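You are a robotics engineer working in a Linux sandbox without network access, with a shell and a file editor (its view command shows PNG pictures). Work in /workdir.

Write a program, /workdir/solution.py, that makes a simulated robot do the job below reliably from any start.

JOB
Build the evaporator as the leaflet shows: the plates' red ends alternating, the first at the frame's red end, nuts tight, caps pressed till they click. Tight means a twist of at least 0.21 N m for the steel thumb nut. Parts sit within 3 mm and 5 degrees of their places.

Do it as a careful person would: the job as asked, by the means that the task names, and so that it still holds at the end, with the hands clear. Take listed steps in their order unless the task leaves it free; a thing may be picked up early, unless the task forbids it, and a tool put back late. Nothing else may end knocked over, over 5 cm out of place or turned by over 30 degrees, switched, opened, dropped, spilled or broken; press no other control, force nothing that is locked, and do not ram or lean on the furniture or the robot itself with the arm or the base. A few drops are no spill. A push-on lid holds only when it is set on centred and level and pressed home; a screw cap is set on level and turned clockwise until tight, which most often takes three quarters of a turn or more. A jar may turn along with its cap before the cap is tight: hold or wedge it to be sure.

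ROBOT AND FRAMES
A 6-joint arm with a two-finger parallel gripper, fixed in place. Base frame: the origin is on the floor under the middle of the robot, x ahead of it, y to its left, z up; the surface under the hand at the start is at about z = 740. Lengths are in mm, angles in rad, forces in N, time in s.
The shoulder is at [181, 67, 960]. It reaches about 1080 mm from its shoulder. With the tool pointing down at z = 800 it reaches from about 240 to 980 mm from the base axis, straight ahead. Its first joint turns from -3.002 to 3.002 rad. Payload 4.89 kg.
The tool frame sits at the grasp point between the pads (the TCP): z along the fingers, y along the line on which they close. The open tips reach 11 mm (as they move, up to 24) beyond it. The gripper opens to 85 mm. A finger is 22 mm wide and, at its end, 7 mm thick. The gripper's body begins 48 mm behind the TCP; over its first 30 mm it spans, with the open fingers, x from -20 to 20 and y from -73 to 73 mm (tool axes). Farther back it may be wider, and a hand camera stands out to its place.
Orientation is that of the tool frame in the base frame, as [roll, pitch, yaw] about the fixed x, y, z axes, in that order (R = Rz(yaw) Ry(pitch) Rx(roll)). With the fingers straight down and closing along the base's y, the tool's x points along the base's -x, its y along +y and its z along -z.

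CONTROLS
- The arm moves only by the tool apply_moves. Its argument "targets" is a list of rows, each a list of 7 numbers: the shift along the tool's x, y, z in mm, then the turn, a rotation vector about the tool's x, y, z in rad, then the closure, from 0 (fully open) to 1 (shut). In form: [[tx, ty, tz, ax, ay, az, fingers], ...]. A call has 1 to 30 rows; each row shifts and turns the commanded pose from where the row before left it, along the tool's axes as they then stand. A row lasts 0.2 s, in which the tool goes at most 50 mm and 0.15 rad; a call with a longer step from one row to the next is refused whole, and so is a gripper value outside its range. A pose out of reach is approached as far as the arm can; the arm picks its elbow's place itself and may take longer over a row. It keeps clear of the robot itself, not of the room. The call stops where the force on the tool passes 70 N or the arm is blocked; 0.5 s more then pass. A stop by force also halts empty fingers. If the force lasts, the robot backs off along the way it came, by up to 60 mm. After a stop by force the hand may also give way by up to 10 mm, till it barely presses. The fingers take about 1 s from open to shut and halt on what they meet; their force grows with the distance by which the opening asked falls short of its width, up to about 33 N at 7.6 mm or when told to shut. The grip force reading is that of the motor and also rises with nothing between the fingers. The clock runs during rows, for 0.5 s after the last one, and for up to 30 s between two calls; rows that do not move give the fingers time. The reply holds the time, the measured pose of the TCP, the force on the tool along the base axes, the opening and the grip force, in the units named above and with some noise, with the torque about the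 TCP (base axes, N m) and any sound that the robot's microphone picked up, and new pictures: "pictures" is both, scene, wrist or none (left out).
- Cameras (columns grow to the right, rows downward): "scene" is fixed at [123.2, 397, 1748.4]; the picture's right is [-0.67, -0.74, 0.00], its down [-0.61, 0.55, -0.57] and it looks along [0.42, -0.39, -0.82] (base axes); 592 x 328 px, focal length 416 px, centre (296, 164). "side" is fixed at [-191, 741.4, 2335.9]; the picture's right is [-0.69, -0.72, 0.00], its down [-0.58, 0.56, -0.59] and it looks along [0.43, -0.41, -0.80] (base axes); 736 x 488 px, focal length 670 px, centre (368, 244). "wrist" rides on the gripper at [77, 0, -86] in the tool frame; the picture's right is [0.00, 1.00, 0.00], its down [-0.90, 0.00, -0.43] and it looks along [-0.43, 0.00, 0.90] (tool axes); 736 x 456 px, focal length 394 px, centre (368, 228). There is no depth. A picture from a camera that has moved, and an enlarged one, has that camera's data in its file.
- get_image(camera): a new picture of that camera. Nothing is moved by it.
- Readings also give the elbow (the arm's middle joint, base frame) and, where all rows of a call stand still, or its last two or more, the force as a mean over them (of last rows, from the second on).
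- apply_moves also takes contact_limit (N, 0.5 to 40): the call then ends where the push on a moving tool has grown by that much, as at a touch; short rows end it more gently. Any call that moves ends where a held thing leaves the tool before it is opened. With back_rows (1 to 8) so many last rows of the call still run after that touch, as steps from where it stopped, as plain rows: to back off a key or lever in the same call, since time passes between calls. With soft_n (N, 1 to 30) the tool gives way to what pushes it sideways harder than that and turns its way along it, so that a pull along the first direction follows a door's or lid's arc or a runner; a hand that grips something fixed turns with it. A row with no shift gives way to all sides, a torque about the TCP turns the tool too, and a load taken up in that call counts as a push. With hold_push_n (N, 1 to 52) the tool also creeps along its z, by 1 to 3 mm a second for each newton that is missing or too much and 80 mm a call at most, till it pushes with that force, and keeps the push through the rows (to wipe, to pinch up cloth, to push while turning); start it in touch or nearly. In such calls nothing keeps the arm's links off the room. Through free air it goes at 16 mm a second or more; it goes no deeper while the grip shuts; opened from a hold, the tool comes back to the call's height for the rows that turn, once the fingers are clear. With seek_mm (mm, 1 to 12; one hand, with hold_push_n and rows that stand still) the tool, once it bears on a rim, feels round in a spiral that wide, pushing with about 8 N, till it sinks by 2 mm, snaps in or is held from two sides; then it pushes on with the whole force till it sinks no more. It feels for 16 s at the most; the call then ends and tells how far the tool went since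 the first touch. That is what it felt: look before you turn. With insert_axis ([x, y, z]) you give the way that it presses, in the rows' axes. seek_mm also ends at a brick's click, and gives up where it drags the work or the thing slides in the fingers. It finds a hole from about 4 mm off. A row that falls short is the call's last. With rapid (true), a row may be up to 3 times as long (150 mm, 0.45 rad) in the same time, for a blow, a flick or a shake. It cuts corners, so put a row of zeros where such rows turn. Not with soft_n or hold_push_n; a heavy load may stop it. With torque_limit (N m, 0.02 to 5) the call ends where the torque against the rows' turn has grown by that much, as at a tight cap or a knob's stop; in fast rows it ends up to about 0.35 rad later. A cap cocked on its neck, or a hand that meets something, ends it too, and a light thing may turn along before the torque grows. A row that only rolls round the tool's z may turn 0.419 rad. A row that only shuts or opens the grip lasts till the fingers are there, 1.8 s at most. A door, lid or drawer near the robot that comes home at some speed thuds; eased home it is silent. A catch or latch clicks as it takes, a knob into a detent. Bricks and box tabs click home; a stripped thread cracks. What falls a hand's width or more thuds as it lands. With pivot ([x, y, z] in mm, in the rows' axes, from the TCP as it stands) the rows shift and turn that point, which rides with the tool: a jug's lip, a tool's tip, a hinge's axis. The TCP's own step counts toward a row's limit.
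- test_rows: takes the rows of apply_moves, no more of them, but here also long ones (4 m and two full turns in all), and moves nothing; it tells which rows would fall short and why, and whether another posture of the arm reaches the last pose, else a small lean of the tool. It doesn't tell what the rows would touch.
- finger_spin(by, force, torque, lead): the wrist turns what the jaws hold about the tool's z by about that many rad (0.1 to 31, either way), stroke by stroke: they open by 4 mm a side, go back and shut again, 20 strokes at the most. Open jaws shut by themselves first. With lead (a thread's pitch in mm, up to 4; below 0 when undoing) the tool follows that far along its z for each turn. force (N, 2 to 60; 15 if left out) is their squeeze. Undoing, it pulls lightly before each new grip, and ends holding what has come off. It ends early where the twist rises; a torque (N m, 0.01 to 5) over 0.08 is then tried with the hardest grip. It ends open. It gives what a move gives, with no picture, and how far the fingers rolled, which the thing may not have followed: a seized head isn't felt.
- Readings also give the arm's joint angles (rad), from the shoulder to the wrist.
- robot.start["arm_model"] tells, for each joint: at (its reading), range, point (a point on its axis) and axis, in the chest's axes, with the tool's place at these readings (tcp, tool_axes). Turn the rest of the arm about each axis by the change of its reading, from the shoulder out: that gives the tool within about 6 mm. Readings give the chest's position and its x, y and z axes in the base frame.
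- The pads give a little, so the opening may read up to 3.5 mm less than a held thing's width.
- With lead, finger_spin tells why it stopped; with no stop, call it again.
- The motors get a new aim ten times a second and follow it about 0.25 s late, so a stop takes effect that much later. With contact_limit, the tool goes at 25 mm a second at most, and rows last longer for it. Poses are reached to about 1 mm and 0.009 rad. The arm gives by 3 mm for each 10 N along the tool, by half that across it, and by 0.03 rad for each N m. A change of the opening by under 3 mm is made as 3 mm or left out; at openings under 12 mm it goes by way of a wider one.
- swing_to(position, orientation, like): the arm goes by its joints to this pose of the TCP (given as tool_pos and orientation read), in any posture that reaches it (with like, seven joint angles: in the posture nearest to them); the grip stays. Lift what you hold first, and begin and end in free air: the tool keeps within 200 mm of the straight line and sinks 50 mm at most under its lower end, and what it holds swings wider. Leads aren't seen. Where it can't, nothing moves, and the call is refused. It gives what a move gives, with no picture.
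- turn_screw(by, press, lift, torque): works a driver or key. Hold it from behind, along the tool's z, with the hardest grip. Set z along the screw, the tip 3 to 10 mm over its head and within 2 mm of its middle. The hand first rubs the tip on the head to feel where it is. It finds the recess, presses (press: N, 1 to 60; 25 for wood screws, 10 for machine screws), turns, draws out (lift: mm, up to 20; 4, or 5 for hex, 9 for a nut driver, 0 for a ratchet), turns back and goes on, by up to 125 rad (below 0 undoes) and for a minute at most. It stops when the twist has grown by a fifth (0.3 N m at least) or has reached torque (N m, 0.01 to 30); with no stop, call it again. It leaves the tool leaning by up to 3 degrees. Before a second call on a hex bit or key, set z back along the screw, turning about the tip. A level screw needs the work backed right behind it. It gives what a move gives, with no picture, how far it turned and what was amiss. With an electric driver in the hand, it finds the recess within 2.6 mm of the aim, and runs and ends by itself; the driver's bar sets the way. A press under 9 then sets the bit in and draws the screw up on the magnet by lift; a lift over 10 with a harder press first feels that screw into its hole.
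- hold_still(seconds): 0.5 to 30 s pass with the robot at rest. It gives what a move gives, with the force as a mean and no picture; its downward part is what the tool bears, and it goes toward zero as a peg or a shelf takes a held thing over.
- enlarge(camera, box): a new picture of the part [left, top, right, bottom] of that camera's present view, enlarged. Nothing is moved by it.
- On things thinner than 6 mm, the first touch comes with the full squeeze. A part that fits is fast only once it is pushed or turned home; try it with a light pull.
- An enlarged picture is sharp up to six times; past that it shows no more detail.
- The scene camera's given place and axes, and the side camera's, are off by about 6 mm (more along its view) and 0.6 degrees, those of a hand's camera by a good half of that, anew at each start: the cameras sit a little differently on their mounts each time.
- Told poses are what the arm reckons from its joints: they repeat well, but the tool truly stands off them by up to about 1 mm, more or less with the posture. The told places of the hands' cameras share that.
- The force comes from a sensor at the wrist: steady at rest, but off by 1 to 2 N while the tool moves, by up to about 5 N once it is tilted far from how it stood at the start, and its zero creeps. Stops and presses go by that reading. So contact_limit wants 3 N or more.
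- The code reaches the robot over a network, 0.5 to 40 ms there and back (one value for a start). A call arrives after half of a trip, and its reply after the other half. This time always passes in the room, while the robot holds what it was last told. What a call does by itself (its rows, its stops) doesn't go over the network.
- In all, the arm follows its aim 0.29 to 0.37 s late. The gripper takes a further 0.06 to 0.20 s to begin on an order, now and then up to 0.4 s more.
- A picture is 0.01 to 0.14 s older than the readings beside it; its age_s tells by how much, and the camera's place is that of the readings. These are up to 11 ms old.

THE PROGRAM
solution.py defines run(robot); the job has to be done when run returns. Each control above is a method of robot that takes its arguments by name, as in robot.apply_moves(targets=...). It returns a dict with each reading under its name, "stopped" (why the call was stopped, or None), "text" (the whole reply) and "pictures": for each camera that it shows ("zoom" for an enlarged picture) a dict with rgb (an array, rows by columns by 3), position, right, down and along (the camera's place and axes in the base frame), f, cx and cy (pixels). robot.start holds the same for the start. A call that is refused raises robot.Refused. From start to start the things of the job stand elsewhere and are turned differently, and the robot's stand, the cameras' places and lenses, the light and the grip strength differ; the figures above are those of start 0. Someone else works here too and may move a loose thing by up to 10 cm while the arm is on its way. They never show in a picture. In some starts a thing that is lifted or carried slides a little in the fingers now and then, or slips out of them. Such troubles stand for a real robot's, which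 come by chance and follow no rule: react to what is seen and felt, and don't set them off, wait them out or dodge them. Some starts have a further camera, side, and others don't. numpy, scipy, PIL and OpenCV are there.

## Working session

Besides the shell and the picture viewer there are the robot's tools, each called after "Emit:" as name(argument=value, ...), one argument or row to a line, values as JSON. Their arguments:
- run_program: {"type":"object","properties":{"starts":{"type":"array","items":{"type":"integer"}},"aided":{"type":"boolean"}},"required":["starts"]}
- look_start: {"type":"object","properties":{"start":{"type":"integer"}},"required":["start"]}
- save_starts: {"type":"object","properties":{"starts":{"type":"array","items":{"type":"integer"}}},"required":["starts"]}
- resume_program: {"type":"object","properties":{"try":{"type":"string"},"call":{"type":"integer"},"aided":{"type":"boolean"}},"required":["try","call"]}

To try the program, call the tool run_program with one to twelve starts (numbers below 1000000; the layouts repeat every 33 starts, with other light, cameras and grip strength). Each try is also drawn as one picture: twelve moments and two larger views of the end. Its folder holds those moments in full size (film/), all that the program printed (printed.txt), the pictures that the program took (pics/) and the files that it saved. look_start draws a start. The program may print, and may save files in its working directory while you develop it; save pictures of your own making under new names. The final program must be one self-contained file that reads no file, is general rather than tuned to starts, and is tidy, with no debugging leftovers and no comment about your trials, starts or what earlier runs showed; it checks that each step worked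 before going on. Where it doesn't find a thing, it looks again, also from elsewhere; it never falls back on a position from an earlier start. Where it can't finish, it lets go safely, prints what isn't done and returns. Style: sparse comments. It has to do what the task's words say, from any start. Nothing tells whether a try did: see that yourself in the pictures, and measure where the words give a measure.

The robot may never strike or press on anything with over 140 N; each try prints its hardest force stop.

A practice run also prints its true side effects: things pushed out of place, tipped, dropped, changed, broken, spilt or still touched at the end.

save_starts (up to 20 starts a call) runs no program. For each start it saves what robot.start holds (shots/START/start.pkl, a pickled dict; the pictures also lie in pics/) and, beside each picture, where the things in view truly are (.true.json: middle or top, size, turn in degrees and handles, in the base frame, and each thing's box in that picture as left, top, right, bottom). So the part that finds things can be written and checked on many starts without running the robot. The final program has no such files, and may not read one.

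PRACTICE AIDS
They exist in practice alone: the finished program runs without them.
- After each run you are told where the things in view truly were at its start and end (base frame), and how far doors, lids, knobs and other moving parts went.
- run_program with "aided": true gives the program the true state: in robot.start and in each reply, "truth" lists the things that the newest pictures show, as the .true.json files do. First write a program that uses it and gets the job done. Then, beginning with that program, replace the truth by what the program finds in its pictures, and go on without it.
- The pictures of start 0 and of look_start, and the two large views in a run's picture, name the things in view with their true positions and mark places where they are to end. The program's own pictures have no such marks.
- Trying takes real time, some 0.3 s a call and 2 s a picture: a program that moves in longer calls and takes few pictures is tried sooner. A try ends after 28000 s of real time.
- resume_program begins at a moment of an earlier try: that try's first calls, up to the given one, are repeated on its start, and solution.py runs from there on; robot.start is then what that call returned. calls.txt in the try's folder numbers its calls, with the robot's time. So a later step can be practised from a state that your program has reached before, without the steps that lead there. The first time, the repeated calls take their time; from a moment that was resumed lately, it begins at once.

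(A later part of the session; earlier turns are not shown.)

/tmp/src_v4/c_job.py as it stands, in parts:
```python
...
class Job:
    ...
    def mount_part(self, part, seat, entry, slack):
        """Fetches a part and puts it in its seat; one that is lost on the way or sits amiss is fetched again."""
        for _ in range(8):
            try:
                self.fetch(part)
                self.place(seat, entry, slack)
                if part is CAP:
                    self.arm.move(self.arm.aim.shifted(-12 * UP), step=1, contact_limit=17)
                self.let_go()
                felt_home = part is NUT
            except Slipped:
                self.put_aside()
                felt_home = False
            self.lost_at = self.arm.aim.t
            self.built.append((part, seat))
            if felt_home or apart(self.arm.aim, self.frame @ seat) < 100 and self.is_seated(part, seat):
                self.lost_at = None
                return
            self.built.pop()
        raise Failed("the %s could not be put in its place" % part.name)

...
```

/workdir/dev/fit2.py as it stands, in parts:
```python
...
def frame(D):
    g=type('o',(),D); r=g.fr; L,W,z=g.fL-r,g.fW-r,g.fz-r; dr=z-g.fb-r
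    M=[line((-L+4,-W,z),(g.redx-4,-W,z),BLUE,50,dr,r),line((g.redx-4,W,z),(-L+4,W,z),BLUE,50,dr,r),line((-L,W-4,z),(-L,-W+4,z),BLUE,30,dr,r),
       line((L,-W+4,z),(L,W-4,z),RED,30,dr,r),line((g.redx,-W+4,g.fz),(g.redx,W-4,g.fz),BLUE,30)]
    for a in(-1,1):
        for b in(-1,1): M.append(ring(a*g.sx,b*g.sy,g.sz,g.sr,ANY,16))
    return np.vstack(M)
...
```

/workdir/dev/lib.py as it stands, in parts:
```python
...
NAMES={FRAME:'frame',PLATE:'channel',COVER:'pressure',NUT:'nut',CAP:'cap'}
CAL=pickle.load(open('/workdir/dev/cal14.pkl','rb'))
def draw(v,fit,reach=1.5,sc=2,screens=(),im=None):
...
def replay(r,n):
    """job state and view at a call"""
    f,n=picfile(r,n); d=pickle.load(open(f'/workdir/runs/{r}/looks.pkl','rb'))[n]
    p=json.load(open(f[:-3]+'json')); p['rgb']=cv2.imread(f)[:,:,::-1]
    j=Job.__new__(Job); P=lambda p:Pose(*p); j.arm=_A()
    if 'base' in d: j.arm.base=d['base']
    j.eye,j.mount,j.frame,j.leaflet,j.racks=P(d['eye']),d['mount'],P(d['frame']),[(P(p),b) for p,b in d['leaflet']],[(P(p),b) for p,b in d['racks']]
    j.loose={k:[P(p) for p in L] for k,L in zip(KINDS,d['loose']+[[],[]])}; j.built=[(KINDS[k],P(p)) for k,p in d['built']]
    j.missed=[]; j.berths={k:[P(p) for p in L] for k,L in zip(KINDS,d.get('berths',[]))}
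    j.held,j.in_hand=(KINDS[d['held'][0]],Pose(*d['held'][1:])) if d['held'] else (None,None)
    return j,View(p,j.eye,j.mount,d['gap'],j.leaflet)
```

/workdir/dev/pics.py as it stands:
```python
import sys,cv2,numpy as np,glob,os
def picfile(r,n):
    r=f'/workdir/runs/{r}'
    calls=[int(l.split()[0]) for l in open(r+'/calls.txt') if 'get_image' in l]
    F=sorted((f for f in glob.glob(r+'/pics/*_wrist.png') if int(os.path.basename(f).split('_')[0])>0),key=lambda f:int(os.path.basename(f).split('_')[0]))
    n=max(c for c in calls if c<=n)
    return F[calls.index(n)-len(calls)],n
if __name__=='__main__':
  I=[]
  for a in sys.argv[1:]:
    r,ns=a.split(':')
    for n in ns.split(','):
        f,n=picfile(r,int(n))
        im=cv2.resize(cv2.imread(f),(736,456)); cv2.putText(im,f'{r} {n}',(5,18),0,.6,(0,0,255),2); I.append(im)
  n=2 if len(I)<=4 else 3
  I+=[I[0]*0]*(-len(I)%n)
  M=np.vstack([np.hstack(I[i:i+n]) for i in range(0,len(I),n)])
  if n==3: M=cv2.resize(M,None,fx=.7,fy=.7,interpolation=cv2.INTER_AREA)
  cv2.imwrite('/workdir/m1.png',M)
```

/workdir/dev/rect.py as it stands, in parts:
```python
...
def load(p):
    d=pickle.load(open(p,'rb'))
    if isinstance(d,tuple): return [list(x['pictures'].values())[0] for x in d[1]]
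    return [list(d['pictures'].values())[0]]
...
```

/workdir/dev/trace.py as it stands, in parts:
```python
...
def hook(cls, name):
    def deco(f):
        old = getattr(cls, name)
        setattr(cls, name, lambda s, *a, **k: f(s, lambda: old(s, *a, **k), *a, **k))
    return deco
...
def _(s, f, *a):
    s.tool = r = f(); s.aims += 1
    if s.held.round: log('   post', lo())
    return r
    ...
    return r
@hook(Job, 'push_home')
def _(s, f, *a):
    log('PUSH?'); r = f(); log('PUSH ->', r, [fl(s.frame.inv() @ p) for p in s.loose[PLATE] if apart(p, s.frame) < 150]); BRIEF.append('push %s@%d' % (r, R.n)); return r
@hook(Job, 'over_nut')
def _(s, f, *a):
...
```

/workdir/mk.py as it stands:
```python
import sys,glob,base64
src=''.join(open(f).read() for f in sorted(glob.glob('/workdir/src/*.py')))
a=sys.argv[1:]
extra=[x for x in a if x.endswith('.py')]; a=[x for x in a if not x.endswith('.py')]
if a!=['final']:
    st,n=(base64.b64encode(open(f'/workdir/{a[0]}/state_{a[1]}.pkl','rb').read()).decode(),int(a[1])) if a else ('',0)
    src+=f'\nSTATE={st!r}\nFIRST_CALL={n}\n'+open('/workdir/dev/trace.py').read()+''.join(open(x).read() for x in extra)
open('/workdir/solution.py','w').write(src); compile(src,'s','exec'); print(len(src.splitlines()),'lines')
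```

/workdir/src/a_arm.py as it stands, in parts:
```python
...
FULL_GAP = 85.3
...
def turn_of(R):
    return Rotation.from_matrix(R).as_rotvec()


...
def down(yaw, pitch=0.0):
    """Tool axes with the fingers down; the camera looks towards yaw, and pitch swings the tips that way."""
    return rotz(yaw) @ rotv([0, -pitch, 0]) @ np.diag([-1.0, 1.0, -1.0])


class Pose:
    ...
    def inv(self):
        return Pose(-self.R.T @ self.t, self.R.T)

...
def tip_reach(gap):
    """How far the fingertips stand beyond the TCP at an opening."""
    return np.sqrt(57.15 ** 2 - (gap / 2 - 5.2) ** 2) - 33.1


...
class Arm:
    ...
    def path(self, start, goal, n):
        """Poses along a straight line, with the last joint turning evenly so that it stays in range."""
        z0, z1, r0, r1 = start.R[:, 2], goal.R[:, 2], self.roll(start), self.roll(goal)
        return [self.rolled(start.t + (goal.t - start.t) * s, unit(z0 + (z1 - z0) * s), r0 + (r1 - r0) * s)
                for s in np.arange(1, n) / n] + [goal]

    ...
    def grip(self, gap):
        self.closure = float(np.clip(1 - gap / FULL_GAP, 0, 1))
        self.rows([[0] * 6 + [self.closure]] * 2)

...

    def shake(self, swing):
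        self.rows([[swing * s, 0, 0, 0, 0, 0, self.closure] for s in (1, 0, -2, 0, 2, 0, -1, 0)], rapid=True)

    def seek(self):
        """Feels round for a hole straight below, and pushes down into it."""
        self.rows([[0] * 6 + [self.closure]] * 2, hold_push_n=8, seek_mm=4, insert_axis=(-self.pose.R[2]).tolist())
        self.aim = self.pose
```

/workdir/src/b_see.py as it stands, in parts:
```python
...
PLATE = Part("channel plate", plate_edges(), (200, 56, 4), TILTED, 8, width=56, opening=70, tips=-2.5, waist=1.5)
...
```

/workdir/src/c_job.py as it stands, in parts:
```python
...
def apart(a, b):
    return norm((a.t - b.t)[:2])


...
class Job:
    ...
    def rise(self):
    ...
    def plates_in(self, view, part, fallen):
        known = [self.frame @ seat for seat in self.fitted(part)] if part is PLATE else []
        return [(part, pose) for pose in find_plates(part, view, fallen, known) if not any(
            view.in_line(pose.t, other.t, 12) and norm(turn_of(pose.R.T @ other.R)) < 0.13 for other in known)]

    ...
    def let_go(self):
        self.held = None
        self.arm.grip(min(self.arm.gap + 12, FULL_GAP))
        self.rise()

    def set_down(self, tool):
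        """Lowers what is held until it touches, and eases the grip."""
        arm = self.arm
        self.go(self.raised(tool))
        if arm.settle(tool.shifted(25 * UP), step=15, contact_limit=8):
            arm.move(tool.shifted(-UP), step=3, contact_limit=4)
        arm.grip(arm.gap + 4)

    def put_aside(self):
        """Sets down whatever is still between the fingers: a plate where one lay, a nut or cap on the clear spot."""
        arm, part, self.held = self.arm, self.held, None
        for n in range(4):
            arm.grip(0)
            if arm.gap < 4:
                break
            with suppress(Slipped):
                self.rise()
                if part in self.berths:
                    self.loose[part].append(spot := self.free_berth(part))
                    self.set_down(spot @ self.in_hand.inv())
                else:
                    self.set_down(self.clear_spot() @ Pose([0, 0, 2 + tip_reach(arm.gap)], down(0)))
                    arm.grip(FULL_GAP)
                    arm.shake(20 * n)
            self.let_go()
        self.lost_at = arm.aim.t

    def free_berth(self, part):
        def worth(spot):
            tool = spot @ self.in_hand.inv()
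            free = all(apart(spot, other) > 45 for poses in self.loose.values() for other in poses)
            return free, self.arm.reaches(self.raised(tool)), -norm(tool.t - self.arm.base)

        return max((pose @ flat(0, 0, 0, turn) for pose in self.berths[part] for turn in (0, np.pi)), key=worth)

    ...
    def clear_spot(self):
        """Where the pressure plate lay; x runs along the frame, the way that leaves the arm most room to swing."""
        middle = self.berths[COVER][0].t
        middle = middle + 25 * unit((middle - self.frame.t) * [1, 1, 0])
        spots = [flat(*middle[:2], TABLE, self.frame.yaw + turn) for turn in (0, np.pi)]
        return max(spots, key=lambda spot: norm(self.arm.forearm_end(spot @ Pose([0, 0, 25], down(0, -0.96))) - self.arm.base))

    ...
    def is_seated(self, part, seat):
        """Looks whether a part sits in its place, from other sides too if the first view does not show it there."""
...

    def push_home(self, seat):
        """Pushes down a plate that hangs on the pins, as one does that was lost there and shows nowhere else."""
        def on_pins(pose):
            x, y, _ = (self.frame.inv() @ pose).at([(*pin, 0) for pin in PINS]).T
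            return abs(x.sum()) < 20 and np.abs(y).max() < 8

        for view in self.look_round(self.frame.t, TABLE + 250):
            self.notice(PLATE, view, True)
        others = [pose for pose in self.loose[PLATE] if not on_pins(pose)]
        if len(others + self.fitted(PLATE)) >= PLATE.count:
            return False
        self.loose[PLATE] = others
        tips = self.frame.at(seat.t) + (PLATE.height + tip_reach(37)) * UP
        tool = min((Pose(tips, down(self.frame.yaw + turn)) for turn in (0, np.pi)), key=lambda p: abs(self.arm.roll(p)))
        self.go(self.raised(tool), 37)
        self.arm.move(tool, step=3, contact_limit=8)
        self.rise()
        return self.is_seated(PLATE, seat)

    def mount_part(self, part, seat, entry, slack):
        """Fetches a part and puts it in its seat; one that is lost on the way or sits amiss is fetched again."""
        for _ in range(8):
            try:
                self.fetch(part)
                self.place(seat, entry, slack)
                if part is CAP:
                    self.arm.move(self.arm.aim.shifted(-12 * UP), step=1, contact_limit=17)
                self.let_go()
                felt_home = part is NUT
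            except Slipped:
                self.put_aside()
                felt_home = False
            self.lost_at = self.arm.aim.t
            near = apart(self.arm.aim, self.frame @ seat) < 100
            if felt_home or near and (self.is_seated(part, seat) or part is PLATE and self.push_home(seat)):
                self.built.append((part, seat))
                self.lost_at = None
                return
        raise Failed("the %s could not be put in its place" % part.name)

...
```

View /workdir/m1.png

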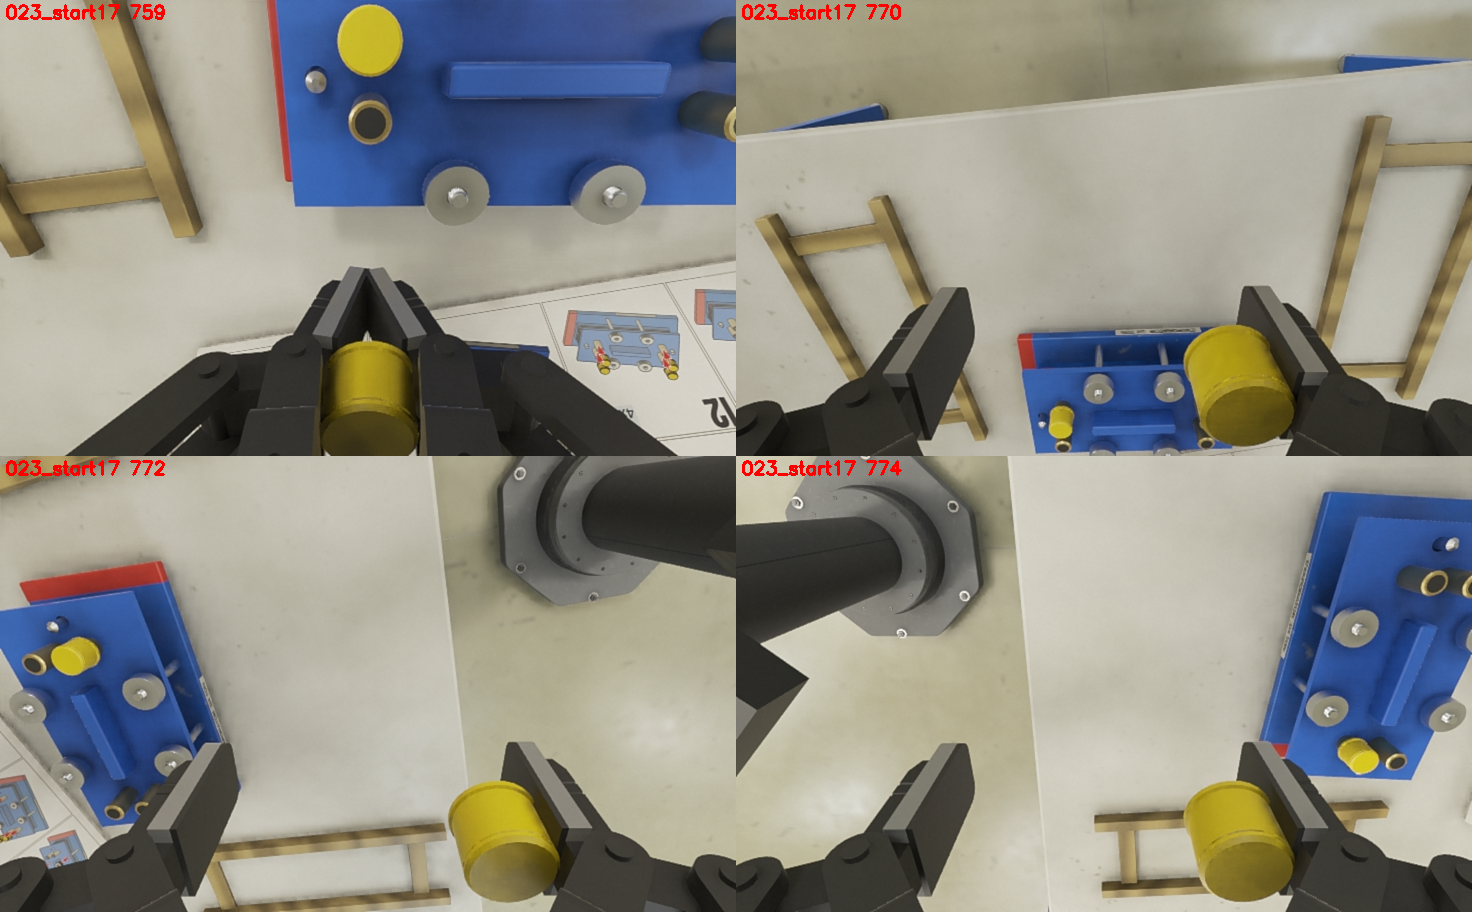

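Emit:
resume_program(
  try="023_start17",
  call=759,
)

```text
start 17: the program ran to its end; ended at 1201 s after 45 calls; force stops 0; side effects: evap cap2 is still touched; picture: runs/024_start17/film.png
truly, at the start (base frame, mm): evaporator frame middle [550.0, -548.0, 780.0], turned -138.0 degrees; channel plate middle [587.0, -193.0, 756.0], turned -137.0 degrees; channel plate middle [224.0, -598.0, 756.0], turned -132.0 degrees; channel plate middle [642.0, -255.0, 756.0], turned -138.0 degrees; channel plate middle [287.0, -652.0, 756.0], turned -133.0 degrees; channel plate middle [697.0, -317.0, 756.0], turned -137.0 degrees; channel plate middle [349.0, -707.0, 756.0], turned -132.0 degrees; channel plate middle [752.0, -379.0, 756.0], turned -138.0 degrees; channel plate middle [412.0, -761.0, 756.0], turned -133.0 degrees; blue pressure plate middle [419.0, -427.0, 756.0], turned -138.0 degrees; steel thumb nut middle [747.0, -151.0, 748.0], turned 0.0 degrees; steel thumb nut middle [774.0, -73.0, 748.0], turned 140.0 degrees; steel thumb nut middle [800.0, -181.0, 748.0], turned -133.0 degrees; steel thumb nut middle [865.0, -428.0, 748.0], turned 166.0 degrees; yellow port cap middle [137.0, -706.0, 749.0], turned 115.0 degrees; yellow port cap middle [90.0, -786.0, 749.0], turned -68.0 degrees
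truly, at the end (base frame, mm): evaporator frame middle [550.0, -547.0, 780.0], turned -138.0 degrees; channel plate middle [550.0, -546.0, 766.0], turned -138.0 degrees; channel plate middle [550.0, -547.0, 769.0], turned 42.0 degrees; channel plate middle [550.0, -546.0, 773.0], turned -138.0 degrees; channel plate middle [549.0, -547.0, 777.0], turned 42.0 degrees; channel plate middle [550.0, -548.0, 781.0], turned -138.0 degrees; channel plate middle [550.0, -547.0, 785.0], turned 42.0 degrees; channel plate middle [550.0, -547.0, 788.0], turned -138.0 degrees; channel plate middle [550.0, -547.0, 792.0], turned 42.0 degrees; blue pressure plate middle [549.0, -547.0, 810.0], turned -138.0 degrees; steel thumb nut middle [544.0, -491.0, 808.0], turned -38.0 degrees; steel thumb nut middle [556.0, -604.0, 808.0], turned 92.0 degrees; steel thumb nut middle [494.0, -535.0, 808.0], turned 90.0 degrees; steel thumb nut middle [605.0, -559.0, 808.0], turned 95.0 degrees; yellow port cap middle [488.0, -584.0, 820.0], turned 147.0 degrees; yellow port cap middle [90.0, -786.0, 749.0], turned -68.0 degrees
              ~^^^^^^^^^^^^^^^^^^^^^^^^^^^^^^^^^^^^^
  File "solution.py", line 1482, in _
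    s.aims = 0; f(); log(' placed: over by', s.arm.pose.t - s.tool.t, 'F', s.arm.force)
                                                            ^^^^^^^^
AttributeError: 'tuple' object has no attribute 't'

792 miss cap@761 search cap@761+9
```

```bash
cd /workdir && sed -i 's/s.tool = r = f(); s.aims += 1/r = f(); s.tool = r[0]; s.aims += 1/' dev/trace.py && cut -c1-200 runs/024_start17/log.txt | head -30; sed -n 758,790p runs/024_start17/calls.txt | tr '\n' ';'; ls runs/024_start17/pics | tail -12
```

```text
[759 1156.4s] PUT ASIDE at [ 400.1 -409.   874.1]
[759 1156.4s] gap 0.0
[759 1156.4s] STEP cap 2
[759 1156.4s]  take cap [ 203.7 -772.1  740. ] y-0.0 tilt0.0
[761 1159.3s]  take -> False share 0.00 n 0 firm 0 z 740.0 gap 40.0 lean 0.00 roll 0.01
[770 1174.9s] SEARCHED cap 9 [('cap', '[ 317.9 -912.   740. ] y-0.0 tilt0.0'), ('cap', '[  89.6 -784.6  740. ] y0.0 tilt0.0'), ('cap', '[ 399.9 -408.1  740. ] y0.0 tilt0.0')]
[770 1174.9s]  take cap [ 399.9 -408.1  740. ] y0.0 tilt0.0
[786 1191.4s]    held True share 1.00 n 23 firm 6 z 740.0 moved [0.37, -0.24, -0.0] [ 0.  0. -0.] gap 21.6
[787 1193.4s]  take -> True share 1.00 n 23 firm 6 z 740.0 gap 21.6 lean 0.00 roll 0.04
[789 1195.6s]    held True share 1.00 n 23 firm 6 z 848.9 moved [0.05, 0.01, -0.1] [-0.  0.  0.] gap 21.6
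[789 1195.6s]    frame True share 0.95 n 73 firm 29 z 795.7 off [-0.69, 0.82, -0.34] moved [0.0, 0.0] -0.0
[789 1195.6s]    post share 0.97 n 31 firm 15 z 740.0 off [-0.59, 0.51, 0.0]
[792 1200.5s]    ! {'contact_limit': 5} [505.1, -602.4, 845.0] F [0.6, 0.4, 1.1] gap 21.6 stopped in row 8: the force on the tool changed by as much a {}
[792 1200.5s]  sounds []
[792 1200.5s] Traceback (most recent call last):
  File "solution.py", line 1522, in run
    try: _run(R)
         ~~~~^^^
  File "solution.py", line 1379, in run
    steps[0][1]()
    ~~~~~~~~~~~^^
  File "solution.py", line 1437, in h
    s.step = i; pickle.dump(pack(s), open('state_%d.pkl' % R.n, 'wb')); log('STEP', name); g()
                                                                                           ~^^
  File "solution.py", line 1421, in <lambda>
    setattr(cls, name, lambda s, *a, **k: f(s, lambda: old(s, *a, **k), *a, **k))
                                          ~^^^^^^^^^^^^^^^^^^^^^^^^^^^^^^^^^^^^^
  File "solution.py", line 1512, in _
    try: f()
         ~^^
758 1131.5 s apply_moves;759 1131.5 s get_image;760 1133.4 s apply_moves;761 1134.5 s apply_moves;762 1137.5 s apply_moves;763 1141.6 s apply_moves;764 1142.7 s apply_moves;765 1145.3 s apply_moves;766 1147.2 s apply_moves;767 1149.3 s apply_moves;768 1151.5 s apply_moves;769 1152.5 s apply_moves;770 1154.4 s apply_moves;771 1156.4 s apply_moves;772 1159.3 s apply_moves;773 1159.3 s get_image;774 1160.9 s apply_moves;775 1160.9 s get_image;776 1164.2 s apply_moves;777 1164.2 s get_image;778 1169.5 s apply_moves;779 1169.5 s get_image;780 1172.8 s apply_moves;781 1174.9 s apply_moves;782 1174.9 s get_image;783 1177.4 s apply_moves;784 1177.4 s get_image;785 1178.7 s apply_moves;786 1179.9 s apply_moves;787 1181.0 s apply_moves;788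 1182.0 s apply_moves;789 1183.0 s apply_moves;790 1184.1 s apply_moves;839_wrist.json
839_wrist.png
841_wrist.json
841_wrist.png
848_wrist.json
848_wrist.png
854_wrist.json
854_wrist.png
856_wrist.json
856_wrist.png
859_wrist.json
859_wrist.png
```

```bash
cd /workdir && python - <<'E'
p='src/c_job.py'; s=open(p).read()
def rep(a,b):
    global s
    assert s.count(a)==1,(s.count(a),a); s=s.replace(a,b)
old=s[s.index('    def put_aside(self):'):s.index('    def free_berth')]
rep(old,'''    def put_aside(self):
        """Sets down whatever is still between the fingers: a plate where one lay, a nut or cap on the clear spot."""
        arm, part, self.held = self.arm, self.held, None
        for _ in range(4):
            arm.grip(0)
            if arm.gap < 4:
                break
            with suppress(Slipped):
                self.rise()
                if part in self.berths:
                    self.loose[part].append(spot := self.free_berth(part))
                    self.set_down(spot @ self.in_hand.inv())
                else:
                    self.set_down(self.clear_spot() @ Pose([0, 0, 2 + tip_reach(arm.gap)], down(0)))
                    arm.grip(FULL_GAP)
            self.let_go()
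        self.let_go()
        self.lost_at = arm.aim.t

''')
open(p,'w').write(s)
p='src/a_arm.py'; s=open(p).read()
old=s[s.index('    def shake'):s.index('    def seek')]
rep(old,'')
open(p,'w').write(s)
E
cat > dev/t_aslant.py <<'E'
import sys; sys.path.insert(0,'/workdir/dev')
from lib import *
r=sys.argv[1]; L=pickle.load(open(f'/workdir/runs/{r}/looks.pkl','rb'))
I=[]
for n in [n for n in L if int(sys.argv[2])<=n<=int(sys.argv[3])]:
    j,v=replay(r,n); t=time.time(); S=j.plates_in(v,PLATE,True)
    out=[(j.frame.inv()@p) for k,p in S if apart(p,j.frame)<170]
    print(n,'%.1fs'%(time.time()-t),len(S),[(p.t.round(1).tolist(),np.degrees(turn_of(p.R)).round().tolist()) for p in out])
E
grep -n "SLIPPED\|SEARCHED\|seated F" runs/023_start27/log.txt | cut -c1-150 | head -5
```

```text
40:[112 157.3s] SLIPPED channel plate gap 10.7 [ 290.  -558.9  869.8]
42:[117 162.5s] SEARCHED channel plate 2 [('channel plate', '[ 669.1 -364.4  754.1] y-136.5 tilt0.0'), ('channel plate', '[ 611.7 -302.8  754.4] y-135
87:[217 303.1s] SLIPPED channel plate gap 37.7 [ 427.1 -498.2  869.8]
93:[227 318.9s]  seated False share 0.48 n 90 firm 19 z 798.3 [-0.2 -0.5  6.3] r[ 8.5 -3.6 -0.8]
95:[292 399.4s] SEARCHED channel plate 65 []
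```

```bash
cd /workdir && python dev/t_aslant.py 023_start27 218 260; python mk.py
```

```text
221 0.0s 0 []
223 0.3s 1 [([-0.2, 2.6, 69.6], [2.0, 49.0, 172.0])]
225 0.5s 1 [([0.5, 2.6, 69.7], [2.0, 49.0, 172.0])]
227 0.0s 0 []
229 0.0s 0 []
231 0.6s 1 [([0.7, 2.9, 69.3], [2.0, 49.0, 172.0])]
233 0.0s 0 []
236 0.0s 0 []
238 0.0s 0 []
240 0.0s 0 []
242 0.0s 0 []
244 0.0s 0 []
246 0.0s 0 []
248 0.1s 0 []
250 0.0s 0 []
252 0.0s 0 []
254 0.0s 0 []
257 0.0s 0 []
259 0.0s 0 []
1521 lines
```

```bash
cd /workdir && ls runs/023_start27/state_* | tr '\n' ' '; cat > dev/x4.py <<'E'

LAST_STEP = 10
@hook(Job, 'fetch')
def _(s, f, part):
    if not getattr(s, 'once', 0):
        s.once = 1; s.held = PLATE; s.in_hand = Pose([0,0,0]); s.loose[PLATE] = []; raise Slipped
    f()
E
sed -n 80,88p runs/023_start27/log.txt | cut -c1-150
```

```text
runs/023_start27/state_0.pkl runs/023_start27/state_139.pkl runs/023_start27/state_163.pkl runs/023_start27/state_181.pkl runs/023_start27/state_202.pkl runs/023_start27/state_31.pkl runs/023_start27/state_51.pkl runs/023_start27/state_75.pkl runs/023_start27/state_97.pkl [202 278.0s]    frame True share 0.79 n 116 firm 19 z 740.1 off [0.07, -0.29, 0.05] moved [0.17, 0.25] -0.02
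[202 278.0s]  seated True share 0.98 n 170 firm 57 z 788.0 [-0.3 -0.  -0. ] r[ 0.   0.3 -0.1]
[202 278.0s] STEP plate 8
[202 278.0s]  take channel plate [ 290.1 -728.6  754.1] y-137.4 tilt0.0
[215 296.0s]    held True share 0.97 n 129 firm 30 z 753.9 moved [-1.15, 0.01, 0.41] [ 0.  -0.  -0.1] gap 55.9
[216 297.9s]  take -> True share 0.97 n 129 firm 30 z 753.9 gap 55.9 lean 0.00 roll 0.96
[217 303.1s]    ! {} [427.1, -498.2, 869.8] F [0.1, 0.2, -0.1] gap 37.7 stopped in row 24: the held thing left the tool; the command {}
[217 303.1s] SLIPPED channel plate gap 37.7 [ 427.1 -498.2  869.8]
[220 306.8s] PUT ASIDE at [ 426.8 -498.1  873.8]
```

```bash
cd /workdir && python mk.py runs/023_start27 202 dev/x4.py
```

```text
1528 lines
```

Emit:
resume_program(
  try="023_start27",
  call=217,
)

```text
start 27: the program ran to its end; ended at 418 s after 80 calls; force stops 0; side effects: none; picture: runs/025_start27/film.png
truly, at the start (base frame, mm): evaporator frame middle [427.0, -498.0, 780.0], turned -131.0 degrees; channel plate middle [499.0, -181.0, 756.0], turned -135.0 degrees; channel plate middle [116.0, -551.0, 756.0], turned -136.0 degrees; channel plate middle [556.0, -242.0, 756.0], turned -136.0 degrees; channel plate middle [174.0, -610.0, 756.0], turned -137.0 degrees; channel plate middle [612.0, -302.0, 756.0], turned -135.0 degrees; channel plate middle [233.0, -669.0, 756.0], turned -136.0 degrees; channel plate middle [669.0, -363.0, 756.0], turned -136.0 degrees; channel plate middle [291.0, -728.0, 756.0], turned -137.0 degrees; blue pressure plate middle [290.0, -402.0, 756.0], turned -136.0 degrees; steel thumb nut middle [678.0, -167.0, 748.0], turned -110.0 degrees; steel thumb nut middle [662.0, -89.0, 748.0], turned 42.0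 degrees; steel thumb nut middle [737.0, -90.0, 748.0], turned -155.0 degrees; steel thumb nut middle [810.0, -145.0, 748.0], turned 40.0 degrees; yellow port cap middle [54.0, -701.0, 749.0], turned 104.0 degrees; yellow port cap middle [-29.0, -713.0, 749.0], turned 38.0 degrees
truly, at the end (base frame, mm): evaporator frame middle [427.0, -498.0, 780.0], turned -131.0 degrees; channel plate middle [427.0, -497.0, 766.0], turned -131.0 degrees; channel plate middle [426.0, -498.0, 774.0], turned -131.0 degrees; channel plate middle [426.0, -498.0, 770.0], turned 49.0 degrees; channel plate middle [427.0, -497.0, 778.0], turned 49.0 degrees; channel plate middle [427.0, -498.0, 782.0], turned -132.0 degrees; channel plate middle [426.0, -498.0, 786.0], turned 48.0 degrees; channel plate middle [426.0, -497.0, 790.0], turned -131.0 degrees; channel plate middle [426.0, -498.0, 794.0], turned 49.0 degrees; blue pressure plate middle [426.0, -498.0, 812.0], turned -132.0 degrees; steel thumb nut middle [678.0, -167.0, 748.0], turned -110.0 degrees; steel thumb nut middle [662.0, -89.0, 748.0], turned 42.0 degrees; steel thumb nut middle [737.0, -90.0, 748.0], turned -155.0 degrees; steel thumb nut middle [810.0, -145.0, 748.0], turned 40.0 degrees; yellow port cap middle [54.0, -701.0, 749.0], turned 104.0 degrees; yellow port cap middle [-29.0, -713.0, 749.0], turned 38.0 degrees
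The evaporator is built.
282 seated False@212 seated False@228 push False@228 search chann@228+4
```

```bash
cd /workdir && cut -c1-170 runs/025_start27/log.txt | head -40; python dev/pics.py 025_start27:222,226,238,246 2>&1 | tail -2; ls runs/025_start27/pics | tail -70 | grep png | tr '\n' ' '
```

```text
[202 0.0s] STEP plate 8
[205 306.8s] PUT ASIDE at [ 426.6 -498.2  873.5]
[206 306.8s]    frame True share 0.71 n 80 firm 6 z 740.2 off [-0.09, -0.04, 0.23] moved [0.0, 0.0] -0.0
[208 310.4s]    frame True share 0.68 n 116 firm 32 z 740.2 off [0.36, -0.12, 0.19] moved [0.0, 0.0] -0.0
[210 313.7s]    frame True share 0.96 n 209 firm 82 z 740.3 off [0.06, 0.44, 0.26] moved [-0.37, -0.25] -0.06
[212 318.9s]    frame True share 0.82 n 189 firm 82 z 740.4 off [0.08, 0.2, 0.44] moved [-0.2, -0.07] 0.07
[212 318.9s]  seated False share 0.39 n 72 firm 15 z 795.9 [-0.9 -0.6  3.9] r[ 4.7 -2.  -1.3]
[212 318.9s] PUSH?
[220 337.6s]    ! {'contact_limit': 8} [427.3, -499.0, 823.6] F [1.6, -1.2, 1.7] gap 37.7 stopped in row 20: the force on the tool changed by as much  {}
[222 339.1s]    frame True share 0.87 n 80 firm 7 z 740.5 off [0.62, 0.34, 0.5] moved [0.0, 0.0] -0.0
[224 342.1s]    frame True share 0.72 n 123 firm 34 z 740.1 off [0.33, -0.86, 0.08] moved [0.42, 0.82] -0.11
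[226 345.4s]    frame True share 0.93 n 201 firm 80 z 740.5 off [-0.32, 0.28, 0.49] moved [-0.0, -0.43] 0.03
[228 350.6s]    frame True share 0.81 n 188 firm 80 z 740.6 off [-0.08, 0.76, 0.61] moved [-0.51, -0.57] 0.05
[228 350.6s]  seated False share 0.30 n 56 firm 20 z 802.6 [ 4.7 -0.9 10.6] r[-5.8 -1.7  0.3]
[228 350.6s] PUSH -> False []
[232 356.9s] SEARCHED channel plate 4 [('channel plate', '[ 435.5 -508.   803. ] y42.1 tilt38.1')]
[232 356.9s]  take channel plate [ 435.5 -508.   803. ] y42.1 tilt38.1
[242 371.0s]    held True share 0.89 n 135 firm 42 z 803.1 moved [1.59, 0.23, 0.51] [ 0.1  0.1 -0. ] gap 55.9
[244 373.7s]  take -> True share 0.89 n 135 firm 42 z 803.1 gap 55.9 lean 0.67 roll 1.50
[246 375.8s]    held True share 0.97 n 147 firm 47 z 852.3 moved [0.07, 0.0, 0.12] [ 0.1 -0.2  0. ] gap 55.9
[246 375.8s]    frame True share 0.90 n 81 firm 9 z 740.3 off [0.55, 0.2, 0.3] moved [0.0, 0.0] -0.0
[251 382.9s]    ! {'contact_limit': 5} [425.3, -498.3, 810.5] F [1.0, 0.2, 1.6] gap 55.9 stopped in row 8: the force on the tool changed by as much a {}
[251 382.9s]  placed: over by [0.6 0.  2.2] F [1.  0.2 1.6]
[254 385.9s]    frame True share 0.81 n 121 firm 25 z 740.6 off [0.4, -0.17, 0.64] moved [-0.14, 0.41] 0.08
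[254 385.9s]  seated True share 0.98 n 170 firm 57 z 792.3 [-0.6  0.2  0.3] r[ 0.1  0.3 -0. ]
[254 385.9s] STEP the pressure plate
[254 385.9s]  take pressure plate [ 289.6 -401.6  739.7] y44.2 tilt0.1
[270 402.3s]    held True share 1.00 n 105 firm 23 z 739.9 moved [0.87, -0.63, 0.41] [0. 0. 0.] gap 11.8
[271 404.3s]  take -> True share 1.00 n 105 firm 23 z 739.9 gap 11.8 lean 0.00 roll 1.03
[273 405.4s]    held True share 0.98 n 103 firm 23 z 849.8 moved [0.09, -0.06, 0.2] [-0.2 -0.1 -0. ] gap 11.8
[273 405.4s]    frame True share 0.75 n 18 firm 5 z 740.1 off [0.14, -0.49, 0.08] moved [0.0, 0.0] -0.0
[276 411.5s]    ! {'contact_limit': 5} [426.0, -497.6, 828.9] F [0.6, 0.0, -2.2] gap 11.8 stopped in row 10: the force on the tool changed by as much  {}
[276 411.5s]  placed: over by [0.  0.3 0.7] F [ 0.6  0.  -2.2]
[279 414.4s]    frame True share 0.97 n 114 firm 24 z 795.9 off [-0.89, -0.13, -0.12] moved [0.0, 0.0] -0.0
[279 414.4s]  seated True share 0.99 n 116 firm 25 z 796.0 [ 0.8 -0.6 -0. ] r[-0.  -0.2 -0.2]
[282 418.2s] END
254_wrist.png 257_wrist.png 259_wrist.png 261_wrist.png 263_wrist.png 265_wrist.png 268_wrist.png 272_wrist.png 274_wrist.png 276_wrist.png 279_wrist.png 281_wrist.png 283_wrist.png 285_wrist.png 288_wrist.png 292_wrist.png 294_wrist.png 298_wrist.png 306_wrist.png 308_wrist.png 314_wrist.png 321_wrist.png 323_wrist.png 326_wrist.png 333_wrist.png 
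```

```bash
cd /workdir && python - <<'E'
p='src/c_job.py'; s=open(p).read()
def rep(a,b):
    global s
    assert s.count(a)==1,(s.count(a),a); s=s.replace(a,b)
rep(s[s.index('    def push_home'):s.index('    def mount_part')],'')
rep('''            near = apart(self.arm.aim, self.frame @ seat) < 100
            if felt_home or near and (self.is_seated(part, seat) or part is PLATE and self.push_home(seat)):
''','''            if felt_home or apart(self.arm.aim, self.frame @ seat) < 100 and self.is_seated(part, seat):
''')
open(p,'w').write(s)
p='dev/trace.py'; s=open(p).read()
rep(s[s.index("@hook(Job, 'push_home')"):s.index("@hook(Job, 'over_nut')")],'')
open(p,'w').write(s)
E
python mk.py
```

```text
1498 lines
```

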